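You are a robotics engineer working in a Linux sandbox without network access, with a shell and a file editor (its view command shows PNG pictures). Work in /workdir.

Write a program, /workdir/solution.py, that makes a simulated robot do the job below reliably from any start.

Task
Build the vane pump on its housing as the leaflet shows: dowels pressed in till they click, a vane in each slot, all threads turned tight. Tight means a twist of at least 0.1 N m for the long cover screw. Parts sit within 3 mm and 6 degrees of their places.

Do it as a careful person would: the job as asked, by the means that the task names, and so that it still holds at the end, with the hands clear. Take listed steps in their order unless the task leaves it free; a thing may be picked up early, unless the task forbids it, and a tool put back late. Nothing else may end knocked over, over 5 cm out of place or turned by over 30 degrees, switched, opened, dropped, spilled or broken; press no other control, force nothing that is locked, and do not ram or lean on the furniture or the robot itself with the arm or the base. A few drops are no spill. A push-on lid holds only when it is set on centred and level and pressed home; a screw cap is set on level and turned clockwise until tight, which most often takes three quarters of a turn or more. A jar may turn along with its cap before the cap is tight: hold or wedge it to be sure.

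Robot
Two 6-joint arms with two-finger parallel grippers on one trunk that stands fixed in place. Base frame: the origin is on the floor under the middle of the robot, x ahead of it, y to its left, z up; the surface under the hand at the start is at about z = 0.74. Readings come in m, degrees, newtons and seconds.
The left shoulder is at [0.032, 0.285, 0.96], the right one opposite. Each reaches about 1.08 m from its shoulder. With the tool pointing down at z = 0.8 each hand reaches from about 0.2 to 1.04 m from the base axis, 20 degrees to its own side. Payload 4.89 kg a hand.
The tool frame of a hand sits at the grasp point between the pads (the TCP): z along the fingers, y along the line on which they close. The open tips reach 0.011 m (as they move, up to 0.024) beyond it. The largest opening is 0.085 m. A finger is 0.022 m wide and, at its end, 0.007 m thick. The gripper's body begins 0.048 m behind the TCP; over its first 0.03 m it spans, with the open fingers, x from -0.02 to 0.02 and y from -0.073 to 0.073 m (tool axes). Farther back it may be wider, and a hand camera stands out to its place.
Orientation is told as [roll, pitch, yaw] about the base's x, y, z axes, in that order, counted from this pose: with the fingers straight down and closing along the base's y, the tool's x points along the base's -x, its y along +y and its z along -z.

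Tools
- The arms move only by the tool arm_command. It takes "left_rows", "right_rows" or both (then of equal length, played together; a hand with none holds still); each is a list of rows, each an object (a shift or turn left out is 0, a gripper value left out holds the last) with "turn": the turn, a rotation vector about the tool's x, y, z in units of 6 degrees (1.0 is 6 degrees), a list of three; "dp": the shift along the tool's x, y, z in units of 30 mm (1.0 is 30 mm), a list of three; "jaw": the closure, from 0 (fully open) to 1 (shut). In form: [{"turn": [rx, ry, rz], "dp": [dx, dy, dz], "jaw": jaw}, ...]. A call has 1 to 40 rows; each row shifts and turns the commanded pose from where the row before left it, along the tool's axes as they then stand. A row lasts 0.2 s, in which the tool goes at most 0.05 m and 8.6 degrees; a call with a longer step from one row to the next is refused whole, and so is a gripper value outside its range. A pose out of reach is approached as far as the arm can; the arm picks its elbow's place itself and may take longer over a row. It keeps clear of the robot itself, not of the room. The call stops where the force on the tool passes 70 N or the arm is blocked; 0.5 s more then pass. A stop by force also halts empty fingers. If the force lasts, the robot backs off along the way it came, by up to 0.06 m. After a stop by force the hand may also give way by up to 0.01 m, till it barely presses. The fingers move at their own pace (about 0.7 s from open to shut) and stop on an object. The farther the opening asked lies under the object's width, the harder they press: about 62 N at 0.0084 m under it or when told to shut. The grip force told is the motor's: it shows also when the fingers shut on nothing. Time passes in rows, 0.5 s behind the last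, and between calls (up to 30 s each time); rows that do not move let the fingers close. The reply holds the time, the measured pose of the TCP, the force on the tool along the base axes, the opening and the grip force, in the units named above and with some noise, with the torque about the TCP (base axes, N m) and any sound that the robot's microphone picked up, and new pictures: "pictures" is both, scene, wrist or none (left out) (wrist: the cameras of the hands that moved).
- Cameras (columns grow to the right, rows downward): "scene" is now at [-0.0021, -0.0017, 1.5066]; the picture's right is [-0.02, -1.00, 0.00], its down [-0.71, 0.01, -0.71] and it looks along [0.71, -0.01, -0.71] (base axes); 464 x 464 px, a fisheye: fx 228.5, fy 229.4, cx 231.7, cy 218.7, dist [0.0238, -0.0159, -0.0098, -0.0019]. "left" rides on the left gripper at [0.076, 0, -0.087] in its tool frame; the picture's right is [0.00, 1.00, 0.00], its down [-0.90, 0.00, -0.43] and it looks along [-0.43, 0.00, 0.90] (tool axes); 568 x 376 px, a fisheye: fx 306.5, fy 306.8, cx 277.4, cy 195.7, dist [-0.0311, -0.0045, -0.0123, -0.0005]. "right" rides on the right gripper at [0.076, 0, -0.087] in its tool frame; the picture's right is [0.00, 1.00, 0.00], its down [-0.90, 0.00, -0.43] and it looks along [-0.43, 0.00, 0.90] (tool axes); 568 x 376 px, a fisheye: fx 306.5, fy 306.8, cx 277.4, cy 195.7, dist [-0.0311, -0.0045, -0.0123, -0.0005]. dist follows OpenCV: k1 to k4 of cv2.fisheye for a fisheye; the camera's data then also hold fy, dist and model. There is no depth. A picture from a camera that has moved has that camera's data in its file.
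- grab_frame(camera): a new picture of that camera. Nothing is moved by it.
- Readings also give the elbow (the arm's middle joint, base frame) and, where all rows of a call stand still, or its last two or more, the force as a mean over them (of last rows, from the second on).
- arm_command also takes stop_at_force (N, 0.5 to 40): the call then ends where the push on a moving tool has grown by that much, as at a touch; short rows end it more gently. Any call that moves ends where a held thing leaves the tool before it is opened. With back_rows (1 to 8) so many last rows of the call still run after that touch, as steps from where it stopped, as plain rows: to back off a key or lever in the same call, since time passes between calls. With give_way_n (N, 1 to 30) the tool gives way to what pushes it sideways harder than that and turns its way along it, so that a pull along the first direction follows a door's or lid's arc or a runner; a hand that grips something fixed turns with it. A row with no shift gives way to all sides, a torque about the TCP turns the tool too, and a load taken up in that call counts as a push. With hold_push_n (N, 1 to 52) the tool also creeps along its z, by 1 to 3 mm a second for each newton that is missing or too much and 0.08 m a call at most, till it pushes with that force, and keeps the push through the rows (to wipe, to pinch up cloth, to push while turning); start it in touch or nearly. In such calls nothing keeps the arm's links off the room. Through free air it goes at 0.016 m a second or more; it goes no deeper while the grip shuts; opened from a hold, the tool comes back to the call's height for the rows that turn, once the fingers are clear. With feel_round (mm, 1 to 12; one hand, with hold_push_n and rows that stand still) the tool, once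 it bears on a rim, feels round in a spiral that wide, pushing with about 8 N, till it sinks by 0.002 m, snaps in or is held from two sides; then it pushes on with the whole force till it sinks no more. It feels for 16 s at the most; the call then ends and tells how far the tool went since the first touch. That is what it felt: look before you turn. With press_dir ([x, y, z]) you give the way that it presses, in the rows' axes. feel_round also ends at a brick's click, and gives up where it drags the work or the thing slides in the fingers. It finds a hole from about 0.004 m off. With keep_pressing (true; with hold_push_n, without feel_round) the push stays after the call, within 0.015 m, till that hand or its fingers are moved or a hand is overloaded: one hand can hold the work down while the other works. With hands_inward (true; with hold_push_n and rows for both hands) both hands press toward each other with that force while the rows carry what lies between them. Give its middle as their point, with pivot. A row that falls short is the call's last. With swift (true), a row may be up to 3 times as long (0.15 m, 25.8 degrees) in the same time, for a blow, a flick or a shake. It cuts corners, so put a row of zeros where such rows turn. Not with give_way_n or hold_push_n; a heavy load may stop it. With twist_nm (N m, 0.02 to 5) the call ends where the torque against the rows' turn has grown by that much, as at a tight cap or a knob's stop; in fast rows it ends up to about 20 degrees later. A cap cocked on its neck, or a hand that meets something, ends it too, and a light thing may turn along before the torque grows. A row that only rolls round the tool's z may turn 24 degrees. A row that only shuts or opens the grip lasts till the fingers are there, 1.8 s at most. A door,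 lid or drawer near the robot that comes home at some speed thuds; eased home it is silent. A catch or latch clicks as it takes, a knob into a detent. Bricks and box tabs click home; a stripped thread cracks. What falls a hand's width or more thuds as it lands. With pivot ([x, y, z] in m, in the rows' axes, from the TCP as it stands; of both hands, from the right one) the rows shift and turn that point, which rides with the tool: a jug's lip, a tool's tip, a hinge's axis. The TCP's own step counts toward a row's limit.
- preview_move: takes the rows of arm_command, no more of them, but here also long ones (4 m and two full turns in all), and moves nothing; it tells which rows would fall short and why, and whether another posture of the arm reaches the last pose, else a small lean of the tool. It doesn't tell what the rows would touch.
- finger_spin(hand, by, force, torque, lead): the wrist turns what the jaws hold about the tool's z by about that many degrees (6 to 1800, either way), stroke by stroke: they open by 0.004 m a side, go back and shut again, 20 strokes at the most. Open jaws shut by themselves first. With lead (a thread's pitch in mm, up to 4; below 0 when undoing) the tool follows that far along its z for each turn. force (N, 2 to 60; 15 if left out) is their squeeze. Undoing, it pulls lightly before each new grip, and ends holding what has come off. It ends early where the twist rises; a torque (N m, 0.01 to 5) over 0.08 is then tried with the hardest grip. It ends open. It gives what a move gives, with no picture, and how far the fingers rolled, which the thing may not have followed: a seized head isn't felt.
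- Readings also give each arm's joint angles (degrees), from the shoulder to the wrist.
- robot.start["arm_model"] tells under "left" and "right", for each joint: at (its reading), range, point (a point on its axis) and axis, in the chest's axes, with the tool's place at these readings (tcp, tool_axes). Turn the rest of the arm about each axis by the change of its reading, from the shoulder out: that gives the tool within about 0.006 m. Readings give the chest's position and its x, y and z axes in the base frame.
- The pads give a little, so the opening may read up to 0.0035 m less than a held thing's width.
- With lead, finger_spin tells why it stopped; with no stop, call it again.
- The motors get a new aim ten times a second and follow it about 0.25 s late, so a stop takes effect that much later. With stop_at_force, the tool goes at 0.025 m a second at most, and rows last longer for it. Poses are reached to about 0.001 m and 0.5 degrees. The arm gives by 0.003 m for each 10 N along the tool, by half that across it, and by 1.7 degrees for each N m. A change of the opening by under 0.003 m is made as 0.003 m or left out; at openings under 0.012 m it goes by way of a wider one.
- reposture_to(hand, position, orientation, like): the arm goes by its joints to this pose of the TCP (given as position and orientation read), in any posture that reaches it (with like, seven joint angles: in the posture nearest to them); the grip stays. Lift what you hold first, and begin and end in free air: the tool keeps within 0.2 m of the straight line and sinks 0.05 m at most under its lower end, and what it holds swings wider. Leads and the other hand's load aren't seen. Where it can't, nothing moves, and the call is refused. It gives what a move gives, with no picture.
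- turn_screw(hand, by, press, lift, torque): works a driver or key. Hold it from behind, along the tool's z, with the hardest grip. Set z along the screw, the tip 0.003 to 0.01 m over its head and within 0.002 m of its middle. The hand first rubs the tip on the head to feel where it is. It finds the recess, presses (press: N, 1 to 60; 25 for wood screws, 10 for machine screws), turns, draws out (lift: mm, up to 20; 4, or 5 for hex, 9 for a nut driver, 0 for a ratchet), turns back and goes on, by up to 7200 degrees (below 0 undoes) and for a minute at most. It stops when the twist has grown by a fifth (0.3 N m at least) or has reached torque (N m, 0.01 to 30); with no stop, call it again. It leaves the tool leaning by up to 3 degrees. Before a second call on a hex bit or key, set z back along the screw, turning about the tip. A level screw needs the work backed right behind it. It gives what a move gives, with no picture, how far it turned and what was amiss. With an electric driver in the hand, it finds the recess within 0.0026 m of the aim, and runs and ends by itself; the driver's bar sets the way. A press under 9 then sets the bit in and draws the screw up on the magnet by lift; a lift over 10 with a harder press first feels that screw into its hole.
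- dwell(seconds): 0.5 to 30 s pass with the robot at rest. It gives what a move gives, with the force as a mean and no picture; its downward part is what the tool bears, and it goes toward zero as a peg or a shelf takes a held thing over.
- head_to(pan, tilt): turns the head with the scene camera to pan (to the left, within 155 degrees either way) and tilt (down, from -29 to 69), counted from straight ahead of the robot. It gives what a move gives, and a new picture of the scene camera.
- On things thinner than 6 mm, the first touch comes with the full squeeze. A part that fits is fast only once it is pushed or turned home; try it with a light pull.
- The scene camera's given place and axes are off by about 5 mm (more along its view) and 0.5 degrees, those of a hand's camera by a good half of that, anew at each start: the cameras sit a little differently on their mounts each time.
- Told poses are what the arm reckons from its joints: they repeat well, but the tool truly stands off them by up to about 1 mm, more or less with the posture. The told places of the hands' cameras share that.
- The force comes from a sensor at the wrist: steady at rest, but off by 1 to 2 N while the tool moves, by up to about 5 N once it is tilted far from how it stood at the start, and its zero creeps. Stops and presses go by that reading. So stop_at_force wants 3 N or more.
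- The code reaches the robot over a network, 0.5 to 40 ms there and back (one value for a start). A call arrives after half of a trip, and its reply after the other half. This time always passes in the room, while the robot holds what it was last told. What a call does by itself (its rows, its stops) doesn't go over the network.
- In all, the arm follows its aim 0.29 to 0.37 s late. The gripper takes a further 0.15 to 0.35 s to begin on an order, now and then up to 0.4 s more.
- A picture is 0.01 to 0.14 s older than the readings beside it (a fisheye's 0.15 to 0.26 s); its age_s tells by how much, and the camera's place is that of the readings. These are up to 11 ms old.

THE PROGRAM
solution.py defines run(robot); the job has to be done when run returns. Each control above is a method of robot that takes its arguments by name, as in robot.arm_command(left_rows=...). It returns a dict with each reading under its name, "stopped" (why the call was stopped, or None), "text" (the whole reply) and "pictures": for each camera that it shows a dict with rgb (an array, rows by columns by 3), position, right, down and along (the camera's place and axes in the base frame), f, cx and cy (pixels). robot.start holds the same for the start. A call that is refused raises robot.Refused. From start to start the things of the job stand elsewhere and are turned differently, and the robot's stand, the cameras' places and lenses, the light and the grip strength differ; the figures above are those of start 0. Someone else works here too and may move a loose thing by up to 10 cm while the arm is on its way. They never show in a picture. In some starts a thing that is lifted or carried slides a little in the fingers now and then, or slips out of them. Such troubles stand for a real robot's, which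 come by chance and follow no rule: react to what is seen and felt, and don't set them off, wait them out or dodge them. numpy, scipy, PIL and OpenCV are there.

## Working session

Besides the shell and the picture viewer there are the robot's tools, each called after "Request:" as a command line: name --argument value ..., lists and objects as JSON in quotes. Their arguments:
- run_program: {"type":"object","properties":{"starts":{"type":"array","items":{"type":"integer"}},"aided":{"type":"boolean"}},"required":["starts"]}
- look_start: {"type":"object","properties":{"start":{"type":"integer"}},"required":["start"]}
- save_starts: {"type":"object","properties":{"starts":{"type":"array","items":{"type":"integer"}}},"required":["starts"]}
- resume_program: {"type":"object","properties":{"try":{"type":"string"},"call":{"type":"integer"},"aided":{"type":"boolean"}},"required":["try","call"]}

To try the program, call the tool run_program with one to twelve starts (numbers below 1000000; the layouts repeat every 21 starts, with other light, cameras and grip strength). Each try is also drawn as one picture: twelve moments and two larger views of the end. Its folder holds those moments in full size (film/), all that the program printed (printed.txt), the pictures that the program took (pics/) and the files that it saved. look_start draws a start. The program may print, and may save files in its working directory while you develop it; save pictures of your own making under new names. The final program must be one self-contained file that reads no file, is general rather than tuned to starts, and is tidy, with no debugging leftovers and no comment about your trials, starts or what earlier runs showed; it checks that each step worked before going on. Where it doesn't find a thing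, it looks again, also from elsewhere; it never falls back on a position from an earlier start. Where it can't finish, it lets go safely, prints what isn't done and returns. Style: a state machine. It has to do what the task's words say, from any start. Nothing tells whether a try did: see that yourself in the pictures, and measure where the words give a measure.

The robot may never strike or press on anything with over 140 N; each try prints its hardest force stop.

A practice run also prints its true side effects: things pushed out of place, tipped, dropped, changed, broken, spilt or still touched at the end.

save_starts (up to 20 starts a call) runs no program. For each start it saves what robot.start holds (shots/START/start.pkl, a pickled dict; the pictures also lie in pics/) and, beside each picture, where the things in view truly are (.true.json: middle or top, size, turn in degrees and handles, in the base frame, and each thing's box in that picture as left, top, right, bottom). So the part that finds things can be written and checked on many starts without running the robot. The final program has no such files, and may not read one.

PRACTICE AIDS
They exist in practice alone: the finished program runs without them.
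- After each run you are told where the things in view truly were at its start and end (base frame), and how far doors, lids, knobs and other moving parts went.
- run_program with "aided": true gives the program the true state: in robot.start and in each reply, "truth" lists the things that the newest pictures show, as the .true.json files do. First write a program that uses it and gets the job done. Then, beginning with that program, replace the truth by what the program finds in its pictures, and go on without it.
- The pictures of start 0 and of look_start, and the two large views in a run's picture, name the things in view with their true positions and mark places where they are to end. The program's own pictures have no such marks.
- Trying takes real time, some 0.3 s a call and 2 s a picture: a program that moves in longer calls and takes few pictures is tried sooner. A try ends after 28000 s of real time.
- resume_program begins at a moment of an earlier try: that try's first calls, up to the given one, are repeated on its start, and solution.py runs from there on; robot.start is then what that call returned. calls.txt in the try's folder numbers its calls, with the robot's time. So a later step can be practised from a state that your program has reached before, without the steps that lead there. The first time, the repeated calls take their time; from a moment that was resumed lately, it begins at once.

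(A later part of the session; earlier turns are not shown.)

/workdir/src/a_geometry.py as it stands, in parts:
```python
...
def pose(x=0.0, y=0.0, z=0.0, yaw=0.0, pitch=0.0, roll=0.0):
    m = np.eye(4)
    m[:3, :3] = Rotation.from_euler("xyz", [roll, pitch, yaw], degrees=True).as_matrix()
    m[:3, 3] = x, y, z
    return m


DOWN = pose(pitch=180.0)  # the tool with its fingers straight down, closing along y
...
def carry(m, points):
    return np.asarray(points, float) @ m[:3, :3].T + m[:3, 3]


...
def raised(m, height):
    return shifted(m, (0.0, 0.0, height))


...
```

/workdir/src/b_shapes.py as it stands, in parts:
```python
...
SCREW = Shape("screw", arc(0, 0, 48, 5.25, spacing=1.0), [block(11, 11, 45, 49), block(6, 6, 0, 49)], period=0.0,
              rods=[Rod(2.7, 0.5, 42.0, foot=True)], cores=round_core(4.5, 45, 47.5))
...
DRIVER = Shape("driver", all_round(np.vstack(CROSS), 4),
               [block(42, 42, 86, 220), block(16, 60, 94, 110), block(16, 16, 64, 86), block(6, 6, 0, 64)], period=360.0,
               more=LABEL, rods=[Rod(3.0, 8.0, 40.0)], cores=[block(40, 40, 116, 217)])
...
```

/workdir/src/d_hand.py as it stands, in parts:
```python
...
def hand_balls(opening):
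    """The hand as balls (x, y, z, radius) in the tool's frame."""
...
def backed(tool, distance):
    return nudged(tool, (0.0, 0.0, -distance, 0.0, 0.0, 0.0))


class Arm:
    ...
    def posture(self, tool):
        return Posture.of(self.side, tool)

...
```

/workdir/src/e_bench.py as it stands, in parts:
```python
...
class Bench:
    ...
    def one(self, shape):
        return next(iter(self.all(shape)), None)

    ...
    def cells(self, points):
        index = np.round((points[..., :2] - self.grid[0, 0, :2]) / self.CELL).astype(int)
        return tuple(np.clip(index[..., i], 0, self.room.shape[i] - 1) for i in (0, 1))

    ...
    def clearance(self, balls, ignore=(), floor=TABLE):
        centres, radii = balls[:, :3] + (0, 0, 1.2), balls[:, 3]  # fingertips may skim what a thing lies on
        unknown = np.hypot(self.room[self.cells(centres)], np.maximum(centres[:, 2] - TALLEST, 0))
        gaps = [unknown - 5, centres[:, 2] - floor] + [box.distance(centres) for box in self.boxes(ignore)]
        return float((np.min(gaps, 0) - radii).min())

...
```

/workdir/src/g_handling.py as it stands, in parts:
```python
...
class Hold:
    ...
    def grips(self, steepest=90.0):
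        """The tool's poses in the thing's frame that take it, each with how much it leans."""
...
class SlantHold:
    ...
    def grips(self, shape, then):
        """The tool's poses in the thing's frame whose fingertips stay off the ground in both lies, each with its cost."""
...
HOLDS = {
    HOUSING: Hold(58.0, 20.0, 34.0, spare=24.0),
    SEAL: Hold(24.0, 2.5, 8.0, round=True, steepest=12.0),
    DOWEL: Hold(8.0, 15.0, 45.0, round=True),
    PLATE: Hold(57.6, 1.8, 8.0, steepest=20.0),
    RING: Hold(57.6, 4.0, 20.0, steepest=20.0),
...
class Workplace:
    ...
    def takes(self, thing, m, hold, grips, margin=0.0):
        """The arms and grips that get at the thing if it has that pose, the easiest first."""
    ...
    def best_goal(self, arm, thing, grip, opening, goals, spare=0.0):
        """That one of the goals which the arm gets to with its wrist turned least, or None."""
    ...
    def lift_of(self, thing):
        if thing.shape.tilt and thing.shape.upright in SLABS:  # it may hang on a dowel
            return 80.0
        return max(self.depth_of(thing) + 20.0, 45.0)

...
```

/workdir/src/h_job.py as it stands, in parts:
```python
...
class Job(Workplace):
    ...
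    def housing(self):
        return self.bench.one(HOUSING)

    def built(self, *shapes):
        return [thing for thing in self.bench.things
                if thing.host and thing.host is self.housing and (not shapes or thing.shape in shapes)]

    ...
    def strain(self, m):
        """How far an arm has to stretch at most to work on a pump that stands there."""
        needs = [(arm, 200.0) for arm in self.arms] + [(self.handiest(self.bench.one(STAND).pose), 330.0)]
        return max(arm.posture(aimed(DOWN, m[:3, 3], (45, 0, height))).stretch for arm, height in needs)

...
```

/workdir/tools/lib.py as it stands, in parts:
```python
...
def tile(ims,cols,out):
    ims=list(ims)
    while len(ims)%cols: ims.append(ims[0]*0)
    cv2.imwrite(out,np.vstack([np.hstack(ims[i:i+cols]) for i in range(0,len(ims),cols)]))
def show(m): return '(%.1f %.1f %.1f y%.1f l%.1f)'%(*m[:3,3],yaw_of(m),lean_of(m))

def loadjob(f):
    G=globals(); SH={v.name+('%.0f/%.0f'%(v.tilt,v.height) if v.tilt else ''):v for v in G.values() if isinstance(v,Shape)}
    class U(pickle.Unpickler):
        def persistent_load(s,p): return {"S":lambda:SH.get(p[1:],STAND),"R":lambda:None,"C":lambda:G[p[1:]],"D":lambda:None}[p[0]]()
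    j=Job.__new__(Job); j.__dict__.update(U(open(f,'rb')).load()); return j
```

```bash
cd /workdir && cat src/e_bench.py src/d_hand.py
```

```text
# --------------------------------------------------------------------------------------------------- the bench

BENCH_X, BENCH_Y = (590.0, 1190.0), (-640.0, 640.0)  # where things are searched for
TALLEST = TABLE + 280.0  # anything unknown on the bench is taken to be this high
LOOSE = (HOUSING, SEAL, PLATE, RING, ROTOR, COVER)
RACKS = (DOWEL_RACK, VANE_RACK, SCREW_RACK)
STOCK = {  # what each rack holds, and where
    DOWEL_RACK: (DOWEL, [pose(x, 0, 13) for x in (-46, -12)]),
    VANE_RACK: (VANE, [pose(x, y, 4, 90) for y in (20, -20) for x in (40, 0, -40)]),
    SCREW_RACK: (SCREW, [pose(x, 0, 4) for x in (20, -20)]),
    STAND: (DRIVER, [pose(0, 0, 6)]),
}


@dataclass(eq=False)
class Thing:
    shape: Shape
    pose: np.ndarray
    host: "Thing" = None  # the rack or the housing that it belongs in now, if any
    seat: np.ndarray = None  # its pose in the host's frame
    hold: "Hold" = None  # how it was last taken
    grip: np.ndarray = None  # the tool's pose in its frame, while it is held
    girth: float = 0.0  # the opening that was read when it was gripped
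    fast: bool = False  # pressed home or turned tight
    strayed: bool = False  # it is not known where or how it lies
    misses: int = 0  # how often in a row it was not where it was thought to be
    searches: int = 0  # how often it has been searched for since it was last moved
    drags: int = 0  # how often it has been dragged since it was last held
    balked: tuple = ()  # the tool's poses in which the hand was held up over it since then

    @property
    def stands(self):
        return self.grip is None and not self.strayed and (self.host is None or self.host.stands)

    def boxes(self):
        return [box.at(self.pose) for box in self.shape.solids]

    def stray(self):
        self.grip, self.host, self.strayed, self.misses = None, None, True, 0

    def missed(self, how):
        """The setback for not meeting the thing where it was thought to be. The second time it counts as strayed."""
        self.misses += 1
        if (self.misses > 1 or self.shape.tilt) and self.shape not in (HOUSING, *STOCK):
            self.stray()
        return Setback(f"the {self.shape.name} {how}")

    def take_as(self, shape):
        """Describes the held thing by another of its lies."""
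        change = self.shape.lie @ inverse(shape.lie)
        self.shape, self.pose, self.grip = shape, self.pose @ change, inverse(change) @ self.grip


class Bench:
    """What is known to stand on the bench, and how far a hand keeps off it."""
    CELL = 5.0

    def __init__(self):
        self.things = []
        self.grid = plan_grid((450.0, 1350.0), (-800.0, 800.0), TABLE, self.CELL)
        self.room = np.full(self.grid.shape[:2], 1000.0)  # the distance to the nearest unknown thing
        self.top = np.ones(self.grid.shape[:2])  # the distance to the nearest place that is not bench top

    def all(self, shape):
        return [thing for thing in self.things if thing.shape is shape]

    def one(self, shape):
        return next(iter(self.all(shape)), None)

    def riders(self, thing):
        return [other for other in self.things if other.host is thing and other.grip is None]

    def displaced(self, shape, m):
        """The loose things that can no longer be where they were, if the shape has that pose."""
        boxes = [box.at(m) for box in shape.solids]
        return [thing for thing in self.things if thing.stands and thing.host is None and thing.shape in LOOSE[1:]
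                and any(box.distance(own.lattice(6.0)).min() < -3 for box in boxes for own in thing.boxes())]

    def vacancies(self, shape):
        """The rack that holds that kind of thing, if any, and its free seats."""
        for rack in self.things:
            kind, seats = STOCK.get(rack.shape, (None, []))
            if kind is shape:
                return rack, [seat for seat in seats if all(apart(seat, rider.seat) > 5 for rider in self.riders(rack))]
        return None, []

    def shift(self, thing, m):
        """Notes a standing thing's new pose; what stands in it goes along."""
        thing.pose, thing.strayed = m, False
        for rider in self.riders(thing):
            rider.pose = m @ rider.seat

    def boxes(self, ignore=()):
        return [box for thing in self.things if thing.stands and thing not in ignore for box in thing.boxes()]

    def chart(self, groups):
        """Marks as taken whatever is neither the top's own colour nor a known thing."""
        known = [box.grown(9) for box in self.boxes()]
        bare, other, hidden = (np.zeros(self.grid.shape[:2], bool) for _ in range(3))
        for views in groups:
            colour = top_colour(views)
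            for view in views:
                image, seen = view.plan(self.grid)
                behind = np.any([box.hides(view.frame[:3, 3], self.grid) for box in known], 0)
                bare |= seen & ~behind & is_top(image, colour)
                other |= seen & ~behind & ~is_top(image, colour)
                hidden |= seen & behind
        top = (bare | hidden & ~other).astype(np.uint8)
        top = cv2.morphologyEx(cv2.morphologyEx(top, cv2.MORPH_OPEN, np.ones((3, 3))), cv2.MORPH_CLOSE, np.ones((4, 4)))
        _, labels, stats, _ = cv2.connectedComponentsWithStats(top)
        top = (labels == 1 + stats[1:, cv2.CC_STAT_AREA].argmax()).astype(np.uint8)
        if any(thing.strayed for thing in self.things):  # it shows as a small hole in the top
            _, labels, stats, _ = cv2.connectedComponentsWithStats(1 - top)
            top[stats[labels, cv2.CC_STAT_AREA] < 300] = 1
        between_sides = (np.cumsum(top, 1) > 0) & (np.cumsum(top[:, ::-1], 1)[:, ::-1] > 0)
        far = self.grid[..., 0] > 1000
        taken = (top == 0) & (np.cumsum(top, 0) > 12) & (between_sides | far)
        taken = cv2.morphologyEx(taken.astype(np.uint8), cv2.MORPH_OPEN, np.ones((4, 4)))
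        self.room = self.CELL * cv2.distanceTransform(1 - taken, cv2.DIST_L2, 5)
        self.top = self.CELL * cv2.distanceTransform(top, cv2.DIST_L2, 5)

    def rule_out(self, m, radius):
        """Nothing is to be put down round that place till the next chart."""
        self.top = np.minimum(self.top, np.linalg.norm(self.grid[..., :2] - m[:2, 3], axis=-1) - radius)

    def cells(self, points):
        index = np.round((points[..., :2] - self.grid[0, 0, :2]) / self.CELL).astype(int)
        return tuple(np.clip(index[..., i], 0, self.room.shape[i] - 1) for i in (0, 1))

    def room_round(self, shape, ignore=()):
        """A function that tells, for a pose of the shape, how much free top lies round each point of its footprint."""
        boxes = self.boxes([*ignore, *(rider for thing in ignore for rider in self.riders(thing))])
        room = np.min([self.top] + [box.distance(self.grid + (0, 0, box.frame[2, 3] - TABLE)) for box in boxes], 0)
        points = np.unique(np.vstack([box.lattice(12.0) for box in shape.solids]).round() * (1, 1, 0), axis=0)
        return lambda m: room[self.cells(carry(m, points))]

    def spots(self, shape, candidates, ignore=()):
        """Those of the poses in which the shape would stand free on the top, each with the room round it."""
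        room_round = self.room_round(shape, ignore)
        spots = [(float(room_round(m).min()), m) for m in candidates]
        return [spot for spot in spots if spot[0] > 8]

    def clearance(self, balls, ignore=(), floor=TABLE):
        centres, radii = balls[:, :3] + (0, 0, 1.2), balls[:, 3]  # fingertips may skim what a thing lies on
        unknown = np.hypot(self.room[self.cells(centres)], np.maximum(centres[:, 2] - TALLEST, 0))
        gaps = [unknown - 5, centres[:, 2] - floor] + [box.distance(centres) for box in self.boxes(ignore)]
        return float((np.min(gaps, 0) - radii).min())

    def allows(self, arm, way, opening, ignore=(), margin=0.0, load=(), floor=TABLE):
        """Whether the arm can take all these poses without touching anything; `load` are more balls on the tool."""
        hand = np.vstack([hand_balls(opening), *load])
        balls = []
        for tool in way:
            posture = arm.posture(tool)
            if not posture.possible:
                return False
            balls += [posture.balls, np.c_[carry(tool, hand[:, :3]), hand[:, 3]]]
        return not balls or self.clearance(np.vstack(balls), ignore, floor) > margin + 10 * (not arm.calibrated)

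    def route(self, arm, goal, opening):
        """The stops of a clear way to the pose, or None."""
        start, load = arm.aim, []
        if arm.held:
            points = np.vstack([box.at(inverse(arm.held.grip)).lattice(12.0) for box in arm.held.shape.solids])
            load = [np.c_[points, np.zeros(len(points))]]

        def over(m, height, draw_in):
            toward = np.array([60.0, 420.0 * arm.side, m[2, 3]]) - m[:3, 3]
            return shifted(m, draw_in * toward / size(toward) + (0, 0, max(height - m[2, 3], 0)))

        routes = [[goal]] + [[over(start, height, a), over(goal, height, b), goal]
                             for a, b in ((0, 0), (0, 60), (60, 0), (60, 60), (150, 150))
                             for height in (TABLE + 130, TABLE + 190, TABLE + 270, TABLE + 340)]
        for stops in routes:
            way = [m for a, b in zip([start] + stops, stops) for m in arm.between(a, b, 12.0, 6.0)]
            inner = [m for m in way if min(size(m[:3, 3] - end[:3, 3]) for end in (start, goal)) > 30]
            middle = [m for m in way if min(apart(m, end) for end in (start, goal)) > 90]
            if (self.allows(arm, way, opening, margin=-1.0, load=load)
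                    and self.allows(arm, inner, opening, margin=10.0, load=load)
                    and self.allows(arm, middle, opening, load=load, floor=TABLE + 58)):
                return [b for a, b in zip([start] + stops, stops) if b is goal or size(step_between(a, b)) > 1]
        return None


# ------------------------------------------------------------------------------------------- the hand and the arm

FULL_OPENING = 85.2
UPPER_ARM, FOREARM = 425.0, 392.0
LONGEST_STRETCH = 808.0  # from the shoulder to the wrist, with the elbow still a little bent


def tip_reach(opening):
    """How far the fingertips stand out beyond the TCP."""
    return -32.5 + float(np.sqrt(57.15 ** 2 - (opening / 2 - 6) ** 2))


def fingers(opening, margin=0.0):
    """The fingers and their links as boxes in the tool's frame."""
    h, tip, m = opening / 2, tip_reach(opening), margin
    parts = []
    for side in (-1, 1):
        parts += [Box.spanning((-11 - m, 11 + m), (side * (h - m), side * (h + 7 + m)), (tip - 38, tip + m)),
                  Box.spanning((-7 - m, 7 + m), (side * h, side * (h + 14 + m)), (tip - 45, tip - 9 + m)),
                  Box.spanning((-19, 19), (side * (h - m), side * (h + 18)), (tip - 70, tip - 47 + m)),
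                  Box.spanning((-10, 10), (side * h, side * (h + 35)), (tip - 70, tip - 44 + m)),
                  Box.spanning((-10, 10), (side * h * 0.6, side * min(h + 52, 73)), (-80, tip - 57))]
    return parts + [Box.spanning((-20, 20), (-40, 40), (-80, -50))]


def hand_balls(opening):
    """The hand as balls (x, y, z, radius) in the tool's frame."""
    h, tip = opening / 2, tip_reach(opening)
    balls = [(80, 0, -100, 30), (45, 0, -112, 26), (0, 0, -110, 44), (0, 0, -150, 44), (0, 0, -195, 44)]
    balls += [(-49, y, z, 7) for y in (-13, 0, 13) for z in (-86, -99, -112)]  # the block across from the camera
    for side in (-1, 1):
        balls += [(x, side * (h + y), tip - z, 1.5) for x in (-11, -4, 4, 11) for y in (0.5, 7) for z in (0, 9, 22, 36)]
        balls += [(x, side * (h + 14), tip - z, 1.5) for x in (-7, 7) for z in (9, 22, 36)]
        balls += [(0, side * (h + 16), tip - 62, 23), (0, side * min(h + 36, 56), -72, 22), (0, side * 18, -78, 30),
                  (0, side * min(h + 33, 60), -48, 13)]
    return np.array(balls, float)


def jaw_balls(opening):
    """The room between the pads as balls: whatever is there gets gripped."""
    places = itertools.product(np.linspace(-10, 10, 6), np.arange(-opening / 2, opening / 2, 3.0), (0.5, 10, 20))
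    return np.array([(x, y, tip_reach(opening) - back, 1.0) for x, y, back in places])


@dataclass
class Posture:
    """How an arm stands to bring its tool to a pose."""
    stretch: float
    heading: float
    twist: float  # of the last joint
    balls: np.ndarray

    @staticmethod
    def of(side, tool):
        shoulder = np.array([60.0, 420.0 * side, 960.0])
        hand = tool[:3, 3] - 242 * tool[:3, 2]
        x, y, _ = hand - shoulder
        heading = np.arctan2(y, x) + side * np.arcsin(134 / max(np.hypot(x, y), 140))
        ahead, across = np.array([np.cos(heading), np.sin(heading), 0]), np.array([-np.sin(heading), np.cos(heading), 0])
        link = np.cross(tool[:3, 2], across)
        link /= size(link)
        wrist = hand - 100 * link
        outer = wrist + 127 * side * across
        along, up = (wrist - shoulder) @ ahead, wrist[2] - shoulder[2]
        stretch = float(np.hypot(along, up))
        lift = np.arctan2(up, along) + np.arccos(min((stretch ** 2 + UPPER_ARM ** 2 - FOREARM ** 2)
                                                     / (2 * stretch * UPPER_ARM), 1.0))
        elbow = shoulder + UPPER_ARM * (np.cos(lift) * ahead + (0, 0, np.sin(lift)))
        centres = np.vstack([np.linspace(hand, wrist, 4), np.linspace(wrist, outer, 4), np.linspace(outer, elbow, 10)])
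        twist = np.degrees(np.arctan2(-tool[:3, 1] @ link, -tool[:3, 0] @ link))
        radii = np.where(np.linalg.norm(centres - outer, axis=1) < 1, 72.0, 60.0)  # the forearm's end is its thickest
        return Posture(stretch, float(np.degrees(heading)), float(twist), np.c_[centres, radii])

    @property
    def possible(self):
        return self.stretch < LONGEST_STRETCH and abs(self.twist) < 165


def backed(tool, distance):
    return nudged(tool, (0.0, 0.0, -distance, 0.0, 0.0, 0.0))


class Arm:
    """One arm with its gripper and camera, moved by poses instead of rows."""

    def __init__(self, robot, hand):
        self.robot, self.hand = robot, hand
        self.side = 1 if hand == "left" else -1
        self.mount = np.zeros(6)  # how the camera sits off its told place
        self.level = 0.0  # how far the told heights lie over the true ones
        self.calibrated = False
        self.held = None
        self.clicks = 0
        self.read(robot.start)
        self.take_aim()
        self.camera = inverse(self.at) @ told_place(robot.start["pictures"][hand])

    def read(self, reply):
        roll, pitch, yaw = reply[f"{self.hand}_orientation"]
        x, y, z = 1000 * np.array(reply[f"{self.hand}_position"])
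        self.at = pose(x, y, z - self.level, yaw, pitch, roll) @ DOWN
        self.opening = 1000 * reply[f"{self.hand}_opening"]
        self.force = np.array(reply[f"{self.hand}_contact_force"])
        self.reply = reply

    def take_aim(self):
        """After a stop the arm aims about where it stands; the next landings tell more exactly where."""
        self.aim, self.landings = self.at, 1

    def posture(self, tool):
        return Posture.of(self.side, tool)

    def upright_at(self, m):
        """The tool's easiest pose over that one: pointing down, with the wrist not turned."""
        over = pose(*m[:2, 3], TABLE + 100)
        return over @ pose(yaw=self.posture(over @ DOWN).heading) @ DOWN

    def stretch_to(self, m):
        return self.posture(pose(*m[:2, 3], TABLE + 100) @ DOWN).stretch

    def between(self, a, b, stride=40.0, turn=7.0):
        """Poses along a straight way, turning the way that keeps the last joint off its stops."""
        tilts, yaws = [], []
        for m in (a, b):
            axis = np.cross((0, 0, -1), m[:3, 2])
            tilts.append(axis / (size(axis) + 1e-12) * np.degrees(np.arccos(np.clip(-m[2, 2], -1, 1))))
            upright = Rotation.from_rotvec(-tilts[-1], degrees=True).as_matrix() @ m[:3, :3] @ DOWN[:3, :3]
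            heading = self.posture(m).heading
            yaws.append(heading + wrapped(yaw_of(upright) - heading))
        count = int(max(size(b[:3, 3] - a[:3, 3]) / stride, np.hypot(size(tilts[1] - tilts[0]), yaws[1] - yaws[0]) / turn))
        way = []
        for t in np.linspace(0, 1, count + 2)[1:]:
            m = nudged(pose(*(a[:3, 3] + t * (b[:3, 3] - a[:3, 3]))), (0, 0, 0, *(tilts[0] + t * (tilts[1] - tilts[0]))))
            way.append(m @ pose(yaw=yaws[0] + t * (yaws[1] - yaws[0])) @ DOWN)
        return way

    def play(self, way, opening=None, **options):
        """Runs through the poses, a row for each. False if the robot stopped on the way."""
        rows = []
        for m in way:
            step = step_between(self.aim, m)
            rows.append({"dp": (step[:3] / 30).tolist(), "turn": (step[3:] / 6).tolist()})
            self.aim = m
        if opening is not None:
            rows[0]["jaw"] = float(np.clip(1 - opening / FULL_OPENING, 0, 1))
        for first in range(0, len(rows), 40):
            if not self.take_note(self.robot.arm_command(**{f"{self.hand}_rows": rows[first:first + 40]}, **options)):
                return False
        return True

    def take_note(self, reply):
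        """Reads the reply to a move. False if the move was stopped."""
        self.read(reply)
        self.clicks += len(re.findall(r"heard:.*(?:snap|click)", reply["text"]))
        if reply["stopped"]:
            self.take_aim()
        if self.held and (reply[f"{self.hand}_gripper_force"] < 3 or self.opening < 1):
            lost, self.held = self.held, None
            lost.pose = self.at @ inverse(lost.grip)
            lost.stray()
            raise Setback(f"the {lost.shape.name} has left the fingers")
        return not reply["stopped"]

    def move(self, *stops, opening=None, stride=40.0):
        """Goes through free air by way of the poses."""
        way = []
        for stop in stops:
            way += self.between(way[-1] if way else self.aim, stop, stride) + [stop]
        if not self.play(way + way[-1:] * 2, opening):  # the still rows let the arm come to rest before a picture
            if "left the tool" in self.reply["stopped"]:  # late word of a loss that is already known
                return self.move(*stops, opening=opening, stride=stride)
            raise Setback(f"the {self.hand} arm was stopped: {self.reply['stopped']}")
        self.landings = 1 if size(self.aim[:3, 3] - self.at[:3, 3]) > 1.5 else self.landings + 1
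        self.aim = nudged(self.aim, step_between(self.aim, self.at) / self.landings)

    def settle(self, target, within=0.3, tries=6):
        """Lands on the pose anew till the fingertips, or the foot of what they hold, lie close to their place."""
        tip = inverse(self.held.grip)[:3, 3] if self.held else (0, 0, 25)

        def miss():
            return size((carry(self.at, tip) - carry(target, tip))[:2])

        if size(step_between(self.aim, target)) > 0.3:
            self.move(raised(target, 4.0), target)
        for attempt in range(tries):
            if miss() < within * (1 + attempt / tries):
                break
            self.move(shifted(target, (2.5 * np.cos(2.4 * attempt), 2.5 * np.sin(2.4 * attempt), 4.0)), target)
        trace(f"   settle {attempt} miss {miss():.2f} {np.round(step_between(target, self.at), 2)}")  # dev

    def feel(self, shift, force=5.0, stride=3.0):
        """Shifts the tool till it touches something. False if it went all the way without."""
        start, landings, way = self.aim, self.landings, np.array(shift) / size(shift)
        if self.play(self.between(start, shifted(start, shift), stride), stop_at_force=force):
            return False
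        self.aim, self.landings = shifted(start, way * ((self.at[:3, 3] - start[:3, 3]) @ way)), min(landings, 4)
        return True

    def press(self, force, feel_round=None):
        """Pushes down with that force, giving way to the sides or feeling round for a hole, and eases off again."""
        down = (-self.aim[2, :3]).tolist()
        options = {"feel_round": feel_round} if feel_round else {"give_way_n": 2}
        self.play([self.aim] * 8, hold_push_n=force, press_dir=down, **options)
        self.play([self.aim] * 8, hold_push_n=2, press_dir=down, give_way_n=1)
        self.take_aim()

    def push_to_click(self, most=56.0):
        """Pushes down with the fingertips till a click, or up to the force `most`, and lets up again. The arm bends
        sideways under the load, so each step first makes up for that."""
        start, tip, clicks = self.aim, (0, 0, tip_reach(self.opening)), self.clicks
        touched, unloaded = carry(self.at, tip), self.force
        for _ in range(16):
            step = 0.8 * (touched - carry(self.at, tip)) + 0.1 * (self.force - unloaded)
            step[2] = -3.2
            if not self.play([shifted(self.aim, step / 2)] + [shifted(self.aim, step)] * 3):
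                break
            trace(f"      push {np.round(carry(self.at, tip) - touched, 1)} {self.force}")  # dev
            if self.clicks > clicks or self.force[2] > most:
                break
        self.move(raised(start, 3.0), stride=5.0)

    def grip(self, opening):
        self.play([self.aim], opening)

    def correct_level(self, error):
        self.level += error
        self.aim = raised(self.aim, -error)
        self.read(self.reply)

    def look(self):
        picture = self.robot.grab_frame(camera=self.hand)["pictures"][self.hand]
        return View(picture, self.at @ self.camera, self.mount, [box.at(self.at) for box in fingers(self.opening, 1.5)])
```

```bash
cd /workdir/tools && cat > t70.py <<'EOF'
import lib
from lib import *
for f in ('snap_0481_tighten','snap_0508_tighten'):
    j=loadjob(f'/workdir/runs/068_start65/{f}.pkl')
    d=j.bench.one(DRIVER); hold=HOLDS[DRIVER]
    print(f,show(d.pose),show(j.housing.pose),j.strain(j.housing.pose), d.stands)
    screw = next(screw for screw in j.built(SCREW) if not screw.fast)
    places = [screw.seat @ pose(0, 0, 49, yaw) for yaw in range(0, 360, 15)]
    goals=[raised(j.housing.pose@p,12) for p in places]
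    tk=list(j.takes(d,d.pose,hold,hold.grips(hold.steepest)))
    print(' takes',[(a.hand,show(d.pose@g@DOWN)) for a,g in tk])
    for arm in j.arms:
        for g,c in hold.grips(hold.steepest):
            take=d.pose@g
            way = [take, raised(take, 25), raised(take, j.lift_of(d)), backed(take, 70)]
            hand=hand_balls(64)
            cl=[]
            for t in way:
                p=arm.posture(t)
                cl.append((round(p.stretch),round(p.twist),round(j.bench.clearance(p.balls,[d]),1),round(j.bench.clearance(np.c_[carry(t,hand[:,:3]),hand[:,3]],[d]),1)))
            print('  ',arm.hand,cl)
    for a,g in tk:
        print('  goal',j.best_goal(a,d,g,hold.width,goals,1.5) is not None)
EOF
OMP_NUM_THREADS=1 python3 t70.py 2>&1 | tail -30 | cut -c1-220
```

```text
snap_0481_tighten (849.6 -320.2 746.0 y0.0 l0.0) (693.1 22.0 740.0 y-90.6 l0.0) 781.9862597687579 True
 takes []
   left [(1001, 36, 110.4, -28.0), (1007, 36, 134.9, -28.0), (1024, 36, 193.2, -6.5), (1019, 36, 179.4, -6.5)]
   left [(1001, -144, 110.4, -28.0), (1007, -144, 134.9, -28.0), (1024, -144, 193.2, -6.5), (1019, -144, 179.4, -6.5)]
   right [(722, 2, 110.4, -28.0), (731, 2, 134.9, -28.0), (753, 2, 193.2, -6.5), (748, 2, 179.4, -6.5)]
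   right [(722, -178, 110.4, -28.0), (731, -178, 134.9, -28.0), (753, -178, 193.2, -6.5), (748, -178, 179.4, -6.5)]
snap_0508_tighten (849.6 -320.2 746.0 y0.0 l0.0) (692.9 21.5 740.0 y-90.3 l0.0) 781.5462963202272 True
 takes [('right', '(849.6 -320.2 948.6 y0.0 l0.0)')]
   left [(1001, 36, 209.3, 120.0), (1007, 36, 224.9, 145.0), (1024, 36, 266.3, 204.0), (1019, 36, 256.0, 190.0)]
   left [(1001, -144, 209.3, 120.0), (1007, -144, 224.9, 145.0), (1024, -144, 266.3, 183.8), (1019, -144, 256.0, 176.8)]
   right [(722, 2, 243.1, 120.0), (731, 2, 257.7, 145.0), (753, 2, 296.7, 204.0), (748, 2, 286.9, 190.0)]
   right [(722, -178, 243.1, 120.0), (731, -178, 257.7, 145.0), (753, -178, 296.7, 183.8), (748, -178, 286.9, 176.8)]
  goal True
```

```bash
cd /workdir/tools && cat > t71.py <<'EOF'
import lib
from lib import *
ims=[]
for f in ('snap_0028_calibrate','snap_0071_move_housing','snap_0481_tighten','snap_0508_tighten'):
    j=loadjob(f'/workdir/runs/068_start65/{f}.pkl')
    b=j.bench
    im=np.zeros(b.room.shape+(3,),np.uint8); im[b.top>0]=(90,90,90); im[b.room==0]=(0,0,255)
    for t in b.things:
        i=b.cells(t.pose[:3,3]); im[i]=(0,255,0)
    ims.append(cv2.resize(im,None,fx=2,fy=2,interpolation=cv2.INTER_NEAREST))
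tile(ims,2,'/workdir/view/chart65.png')
EOF
OMP_NUM_THREADS=1 python3 t71.py 2>&1 | tail -30 | cut -c1-220
```

```text
(no output)
```

View /workdir/view/chart65.png

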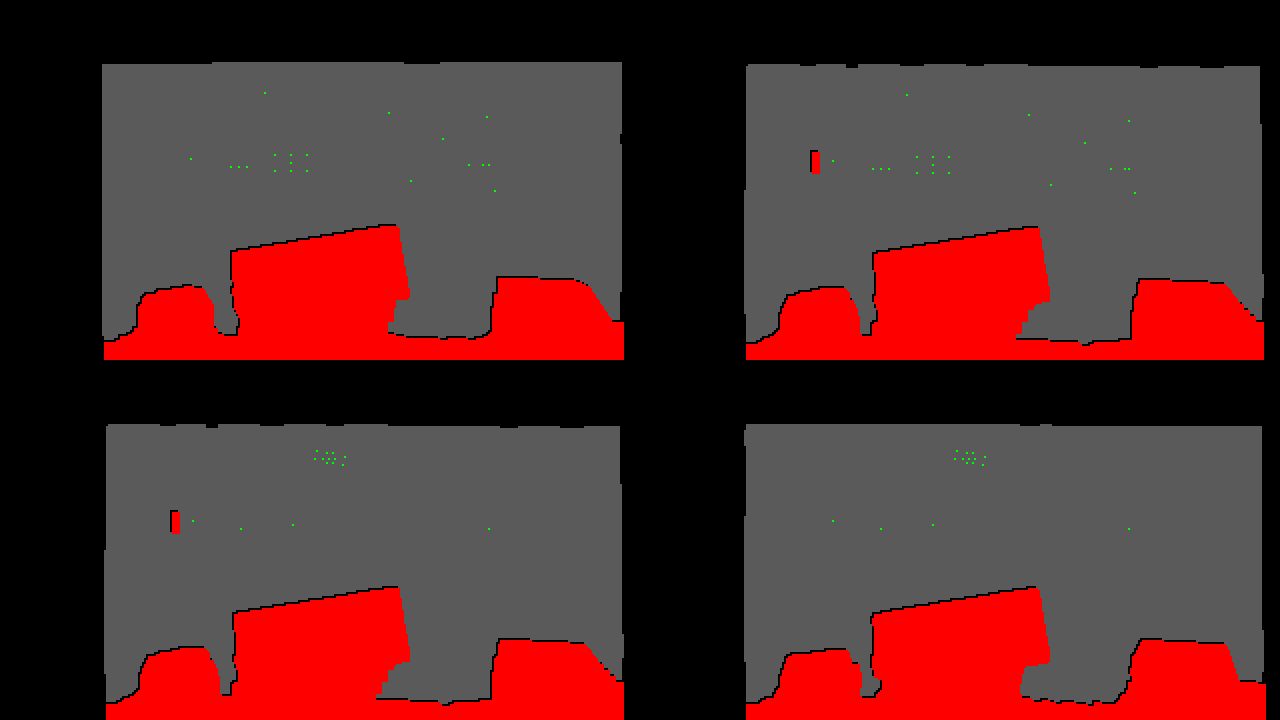

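```bash
cd /workdir && tail -32 runs/068_start75/calls.txt | cut -c1-260; ls runs/068_start75/pics | tail -12; ls runs/068_start75/film
```

```text
452 816.0 s grab_frame
453 817.7 s arm_command
454 817.7 s grab_frame
455 819.6 s arm_command
456 844.3 s turn_screw
457 844.4 s grab_frame
458 846.2 s arm_command
459 849.5 s arm_command
460 849.5 s grab_frame
461 851.4 s arm_command
462 853.2 s arm_command
463 855.0 s arm_command
464 858.1 s arm_command
465 858.1 s grab_frame
466 860.4 s arm_command
467 862.6 s arm_command
468 865.0 s arm_command
469 866.8 s arm_command
470 869.1 s arm_command
471 869.1 s grab_frame
472 871.4 s arm_command
473 873.6 s arm_command
474 875.6 s arm_command
475 877.4 s arm_command
476 879.2 s arm_command
477 881.0 s arm_command
478 882.8 s arm_command
479 891.4 s arm_command
480 893.2 s arm_command
481 894.6 s arm_command
482 896.7 s arm_command
483 899.9 s arm_command
499_right.json
499_right.png
501_right.json
501_right.png
504_right.json
504_right.png
507_right.json
507_right.png
513_right.json
513_right.png
519_right.json
519_right.png
00_0s.png
01_27s.png
02_80s.png
03_107s.png
04_145s.png
05_194s.png
06_283s.png
07_352s.png
08_440s.png
09_548s.png
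10_754s.png
11_900s.png
```

```bash
cd /workdir && python3 -c "
import cv2,numpy as np
ims=[cv2.imread(f'runs/068_start75/pics/{n}_right.png') for n in (504,507,513,519)]
a=np.vstack([np.hstack(ims[:2]),np.hstack(ims[2:])]); cv2.imwrite('view/d75.png',a)
b=cv2.imread('runs/068_start75/film/11_900s.png'); print(b.shape)"
```

```text
(400, 640, 3)
```

View /workdir/view/d75.png

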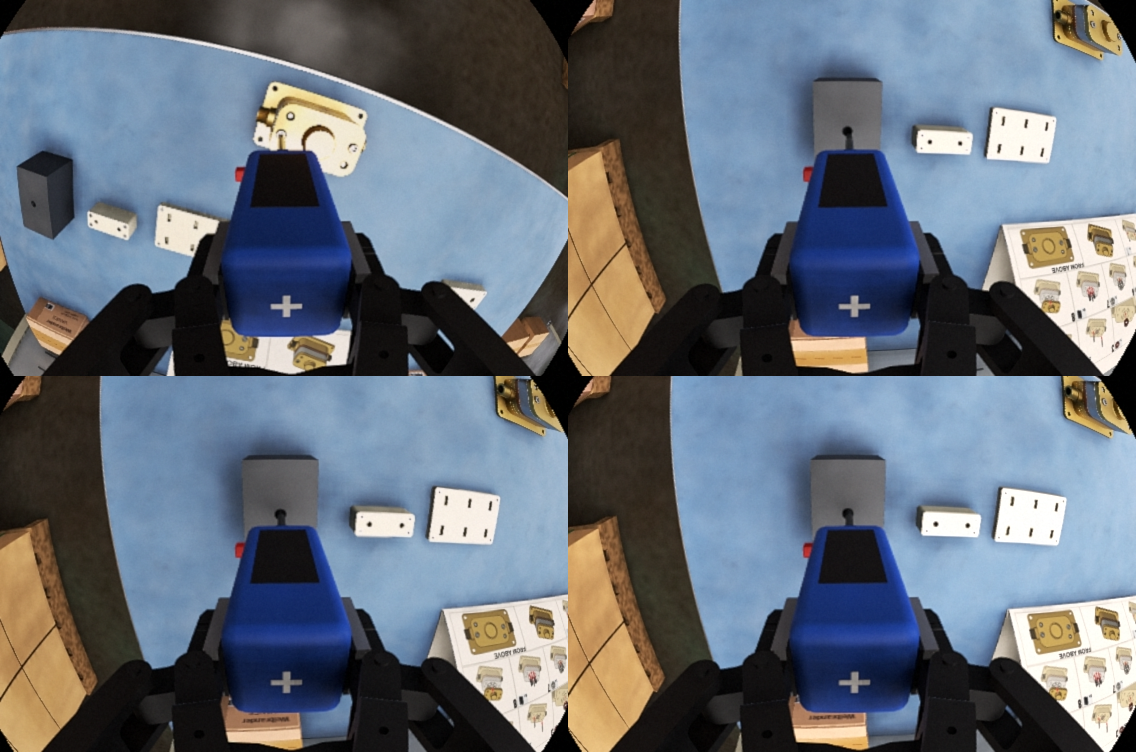

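```bash
cd /workdir && grep -n "DRIVER\|STAND" src/b_shapes.py src/f_finding.py src/c_vision.py | cut -c1-220; grep -n -A22 "^def search_near" src/*.py | cut -c1-170; grep -n -A8 "^def turned_alike" src/*.py | cut -c1-170; sed -n 274,279p src/g_handling.py; cat build.py; ls dev; cat dev/stop.py
```

```text
src/b_shapes.py:178:STAND = Shape("driver's stand", np.vstack([outline(105, 70, 70, 1.0), arc(0, 0, 70, 5.0)]), [block(105, 70, 0, 70)],
src/b_shapes.py:183:DRIVER = Shape("driver", all_round(np.vstack(CROSS), 4),
src/f_finding.py:47:    stands = search(views, STAND, (x - 15, x + 15), (y - 15, y + 15), count=1) if votes.max() > 1.2 else []
src/f_finding.py:49:    return {STAND: pose(*m[:3, 3], wrapped(yaw_of(m), 180)) for _, m in stands}
src/c_vision.py:213:    period = 90.0 if shape is DRIVER else shape.period  # the driver is searched for by the cross on its top
src/c_vision.py:208:def search_near(views, shape, guess, within):
src/c_vision.py-209-    """The likeliest pose that close to the guess, turned as little as its symmetry allows."""
src/c_vision.py-210-    cell = max(min(size(view.frame[:3, 3] - guess[:3, 3]) for view in views) / 300, shape.radius / 50)
src/c_vision.py-211-    found = search(views, shape, *around(guess, within), guess[2, 3], cell, 1)
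src/c_vision.py-212-    m = found[0][1] if found else guess
src/c_vision.py-213-    period = 90.0 if shape is DRIVER else shape.period  # the driver is searched for by the cross on its top
src/c_vision.py-214-    return pose(*m[:3, 3], yaw_of(guess) + (wrapped(yaw_of(m) - yaw_of(guess), period) if period else 0))
src/c_vision.py-215-
src/c_vision.py-216-
src/c_vision.py-217-def find_mount(views, shape, guess, boxes):
src/c_vision.py-218-    """Sets the camera's mount so that all views agree on where the standing shape is, and tells where that is."""
src/c_vision.py-219-    mount, sights = views[0].mount, []
src/c_vision.py-220-    for view in views:
src/c_vision.py-221-        match = fit([view], shape, search_near([view], shape, guess, 14.0), play=(5, 5, 6, 1, 1, 3), boxes=boxes)
src/c_vision.py-222-        points = shape.edges[::6, :3]
src/c_vision.py-223-        points = points[view.sees(carry(match.pose, points), boxes)]
src/c_vision.py-224-        if match.support > 0.6:
src/c_vision.py-225-            sights.append((view, points, view.pixels(carry(match.pose, points))))
src/c_vision.py-226-    if len(sights) < 4:
src/c_vision.py-227-        return Match(guess, 0.0, 0.0)
src/c_vision.py-228-
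src/c_vision.py-229-    def misses(x):
src/c_vision.py-230-        m = nudged(guess, x[:6])
src/b_shapes.py:135:def turned_alike(shape, m):
src/b_shapes.py-136-    """All the poses in which the shape looks the same."""
src/b_shapes.py-137-    return [m @ pose(yaw=yaw) for yaw in np.arange(0, 360, shape.period or 15.0)]
src/b_shapes.py-138-
src/b_shapes.py-139-
src/b_shapes.py-140-def rounded_core(bottom, top):
src/b_shapes.py-141-    return [block(91, 36, bottom, top - 0.3), block(83, 49, bottom, top - 0.3), block(70, 57, bottom, top - 0.3)]
src/b_shapes.py-142-
src/b_shapes.py-143-
        thing.hold, thing.grip, thing.girth, arm.held = hold, nudged(grip, off), arm.opening, thing
        thing.misses, thing.searches, thing.drags, thing.balked = 0, 0, 0, ()
        arm.move(raised(arm.aim, self.lift_of(thing)), stride=15.0)

    def check_grip(self, arm, view, felt=0.0):
        """Notes it if the held thing has slid down between the pads, which a touch that came `felt` too early bears out.
#!/usr/bin/env python
"""build.py final | dev [snapshot.pkl [state]] [+extra.py]"""
import sys,glob,re,base64,zlib,os
src=''.join(open(f).read() for f in sorted(glob.glob('/workdir/src/[a-y]_*.py')))
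args=[a for a in sys.argv[1:] if a[0] not in '+-']
if args[0]=='final':
    src=''.join(l for l in src.splitlines(True) if not l.rstrip().endswith('# dev'))
else:
    src+=open('/workdir/dev/hooks.py').read()
    src+='VERBOSE=%r\n'%('-q' not in sys.argv)
    if len(args)>1:
        m=re.search(r'snap_(\d+)_(\w+)\.pkl',args[1])
        src+='RESUME=(%d,%r,%r)\n'%(int(m[1]),args[2] if len(args)>2 else m[2],base64.b64encode(zlib.compress(open(args[1],'rb').read())).decode())
        print('resume: try',os.path.basename(os.path.dirname(args[1])),'call',int(m[1]))
    else: src+='RESUME=None\n'
    for a in sys.argv[1:]:
        if a[0]=='+': src+=open(a[1:]).read()
compile(src,'solution.py','exec')
open('/workdir/solution.py','w').write(src)
base.py
hooks.py
o.py
p.py
p0.py
p2.py
s1.py
s2.py
stop.py
x0.py
x1.py
x10.py
x11.py
x12.py
x13.py
x2.py
x3.py
x4.py
x5.py
x6.py
x7.py
x8.py
x9.py
y1.py
_choose = Job.choose
def _ch(self):
    s = _choose(self)
    _S["chosen"] = _S.get("chosen", 0) + s.startswith(("set_", "tighten"))
    return "done" if _S["chosen"] > STOP_AFTER else s
Job.choose = _ch
```

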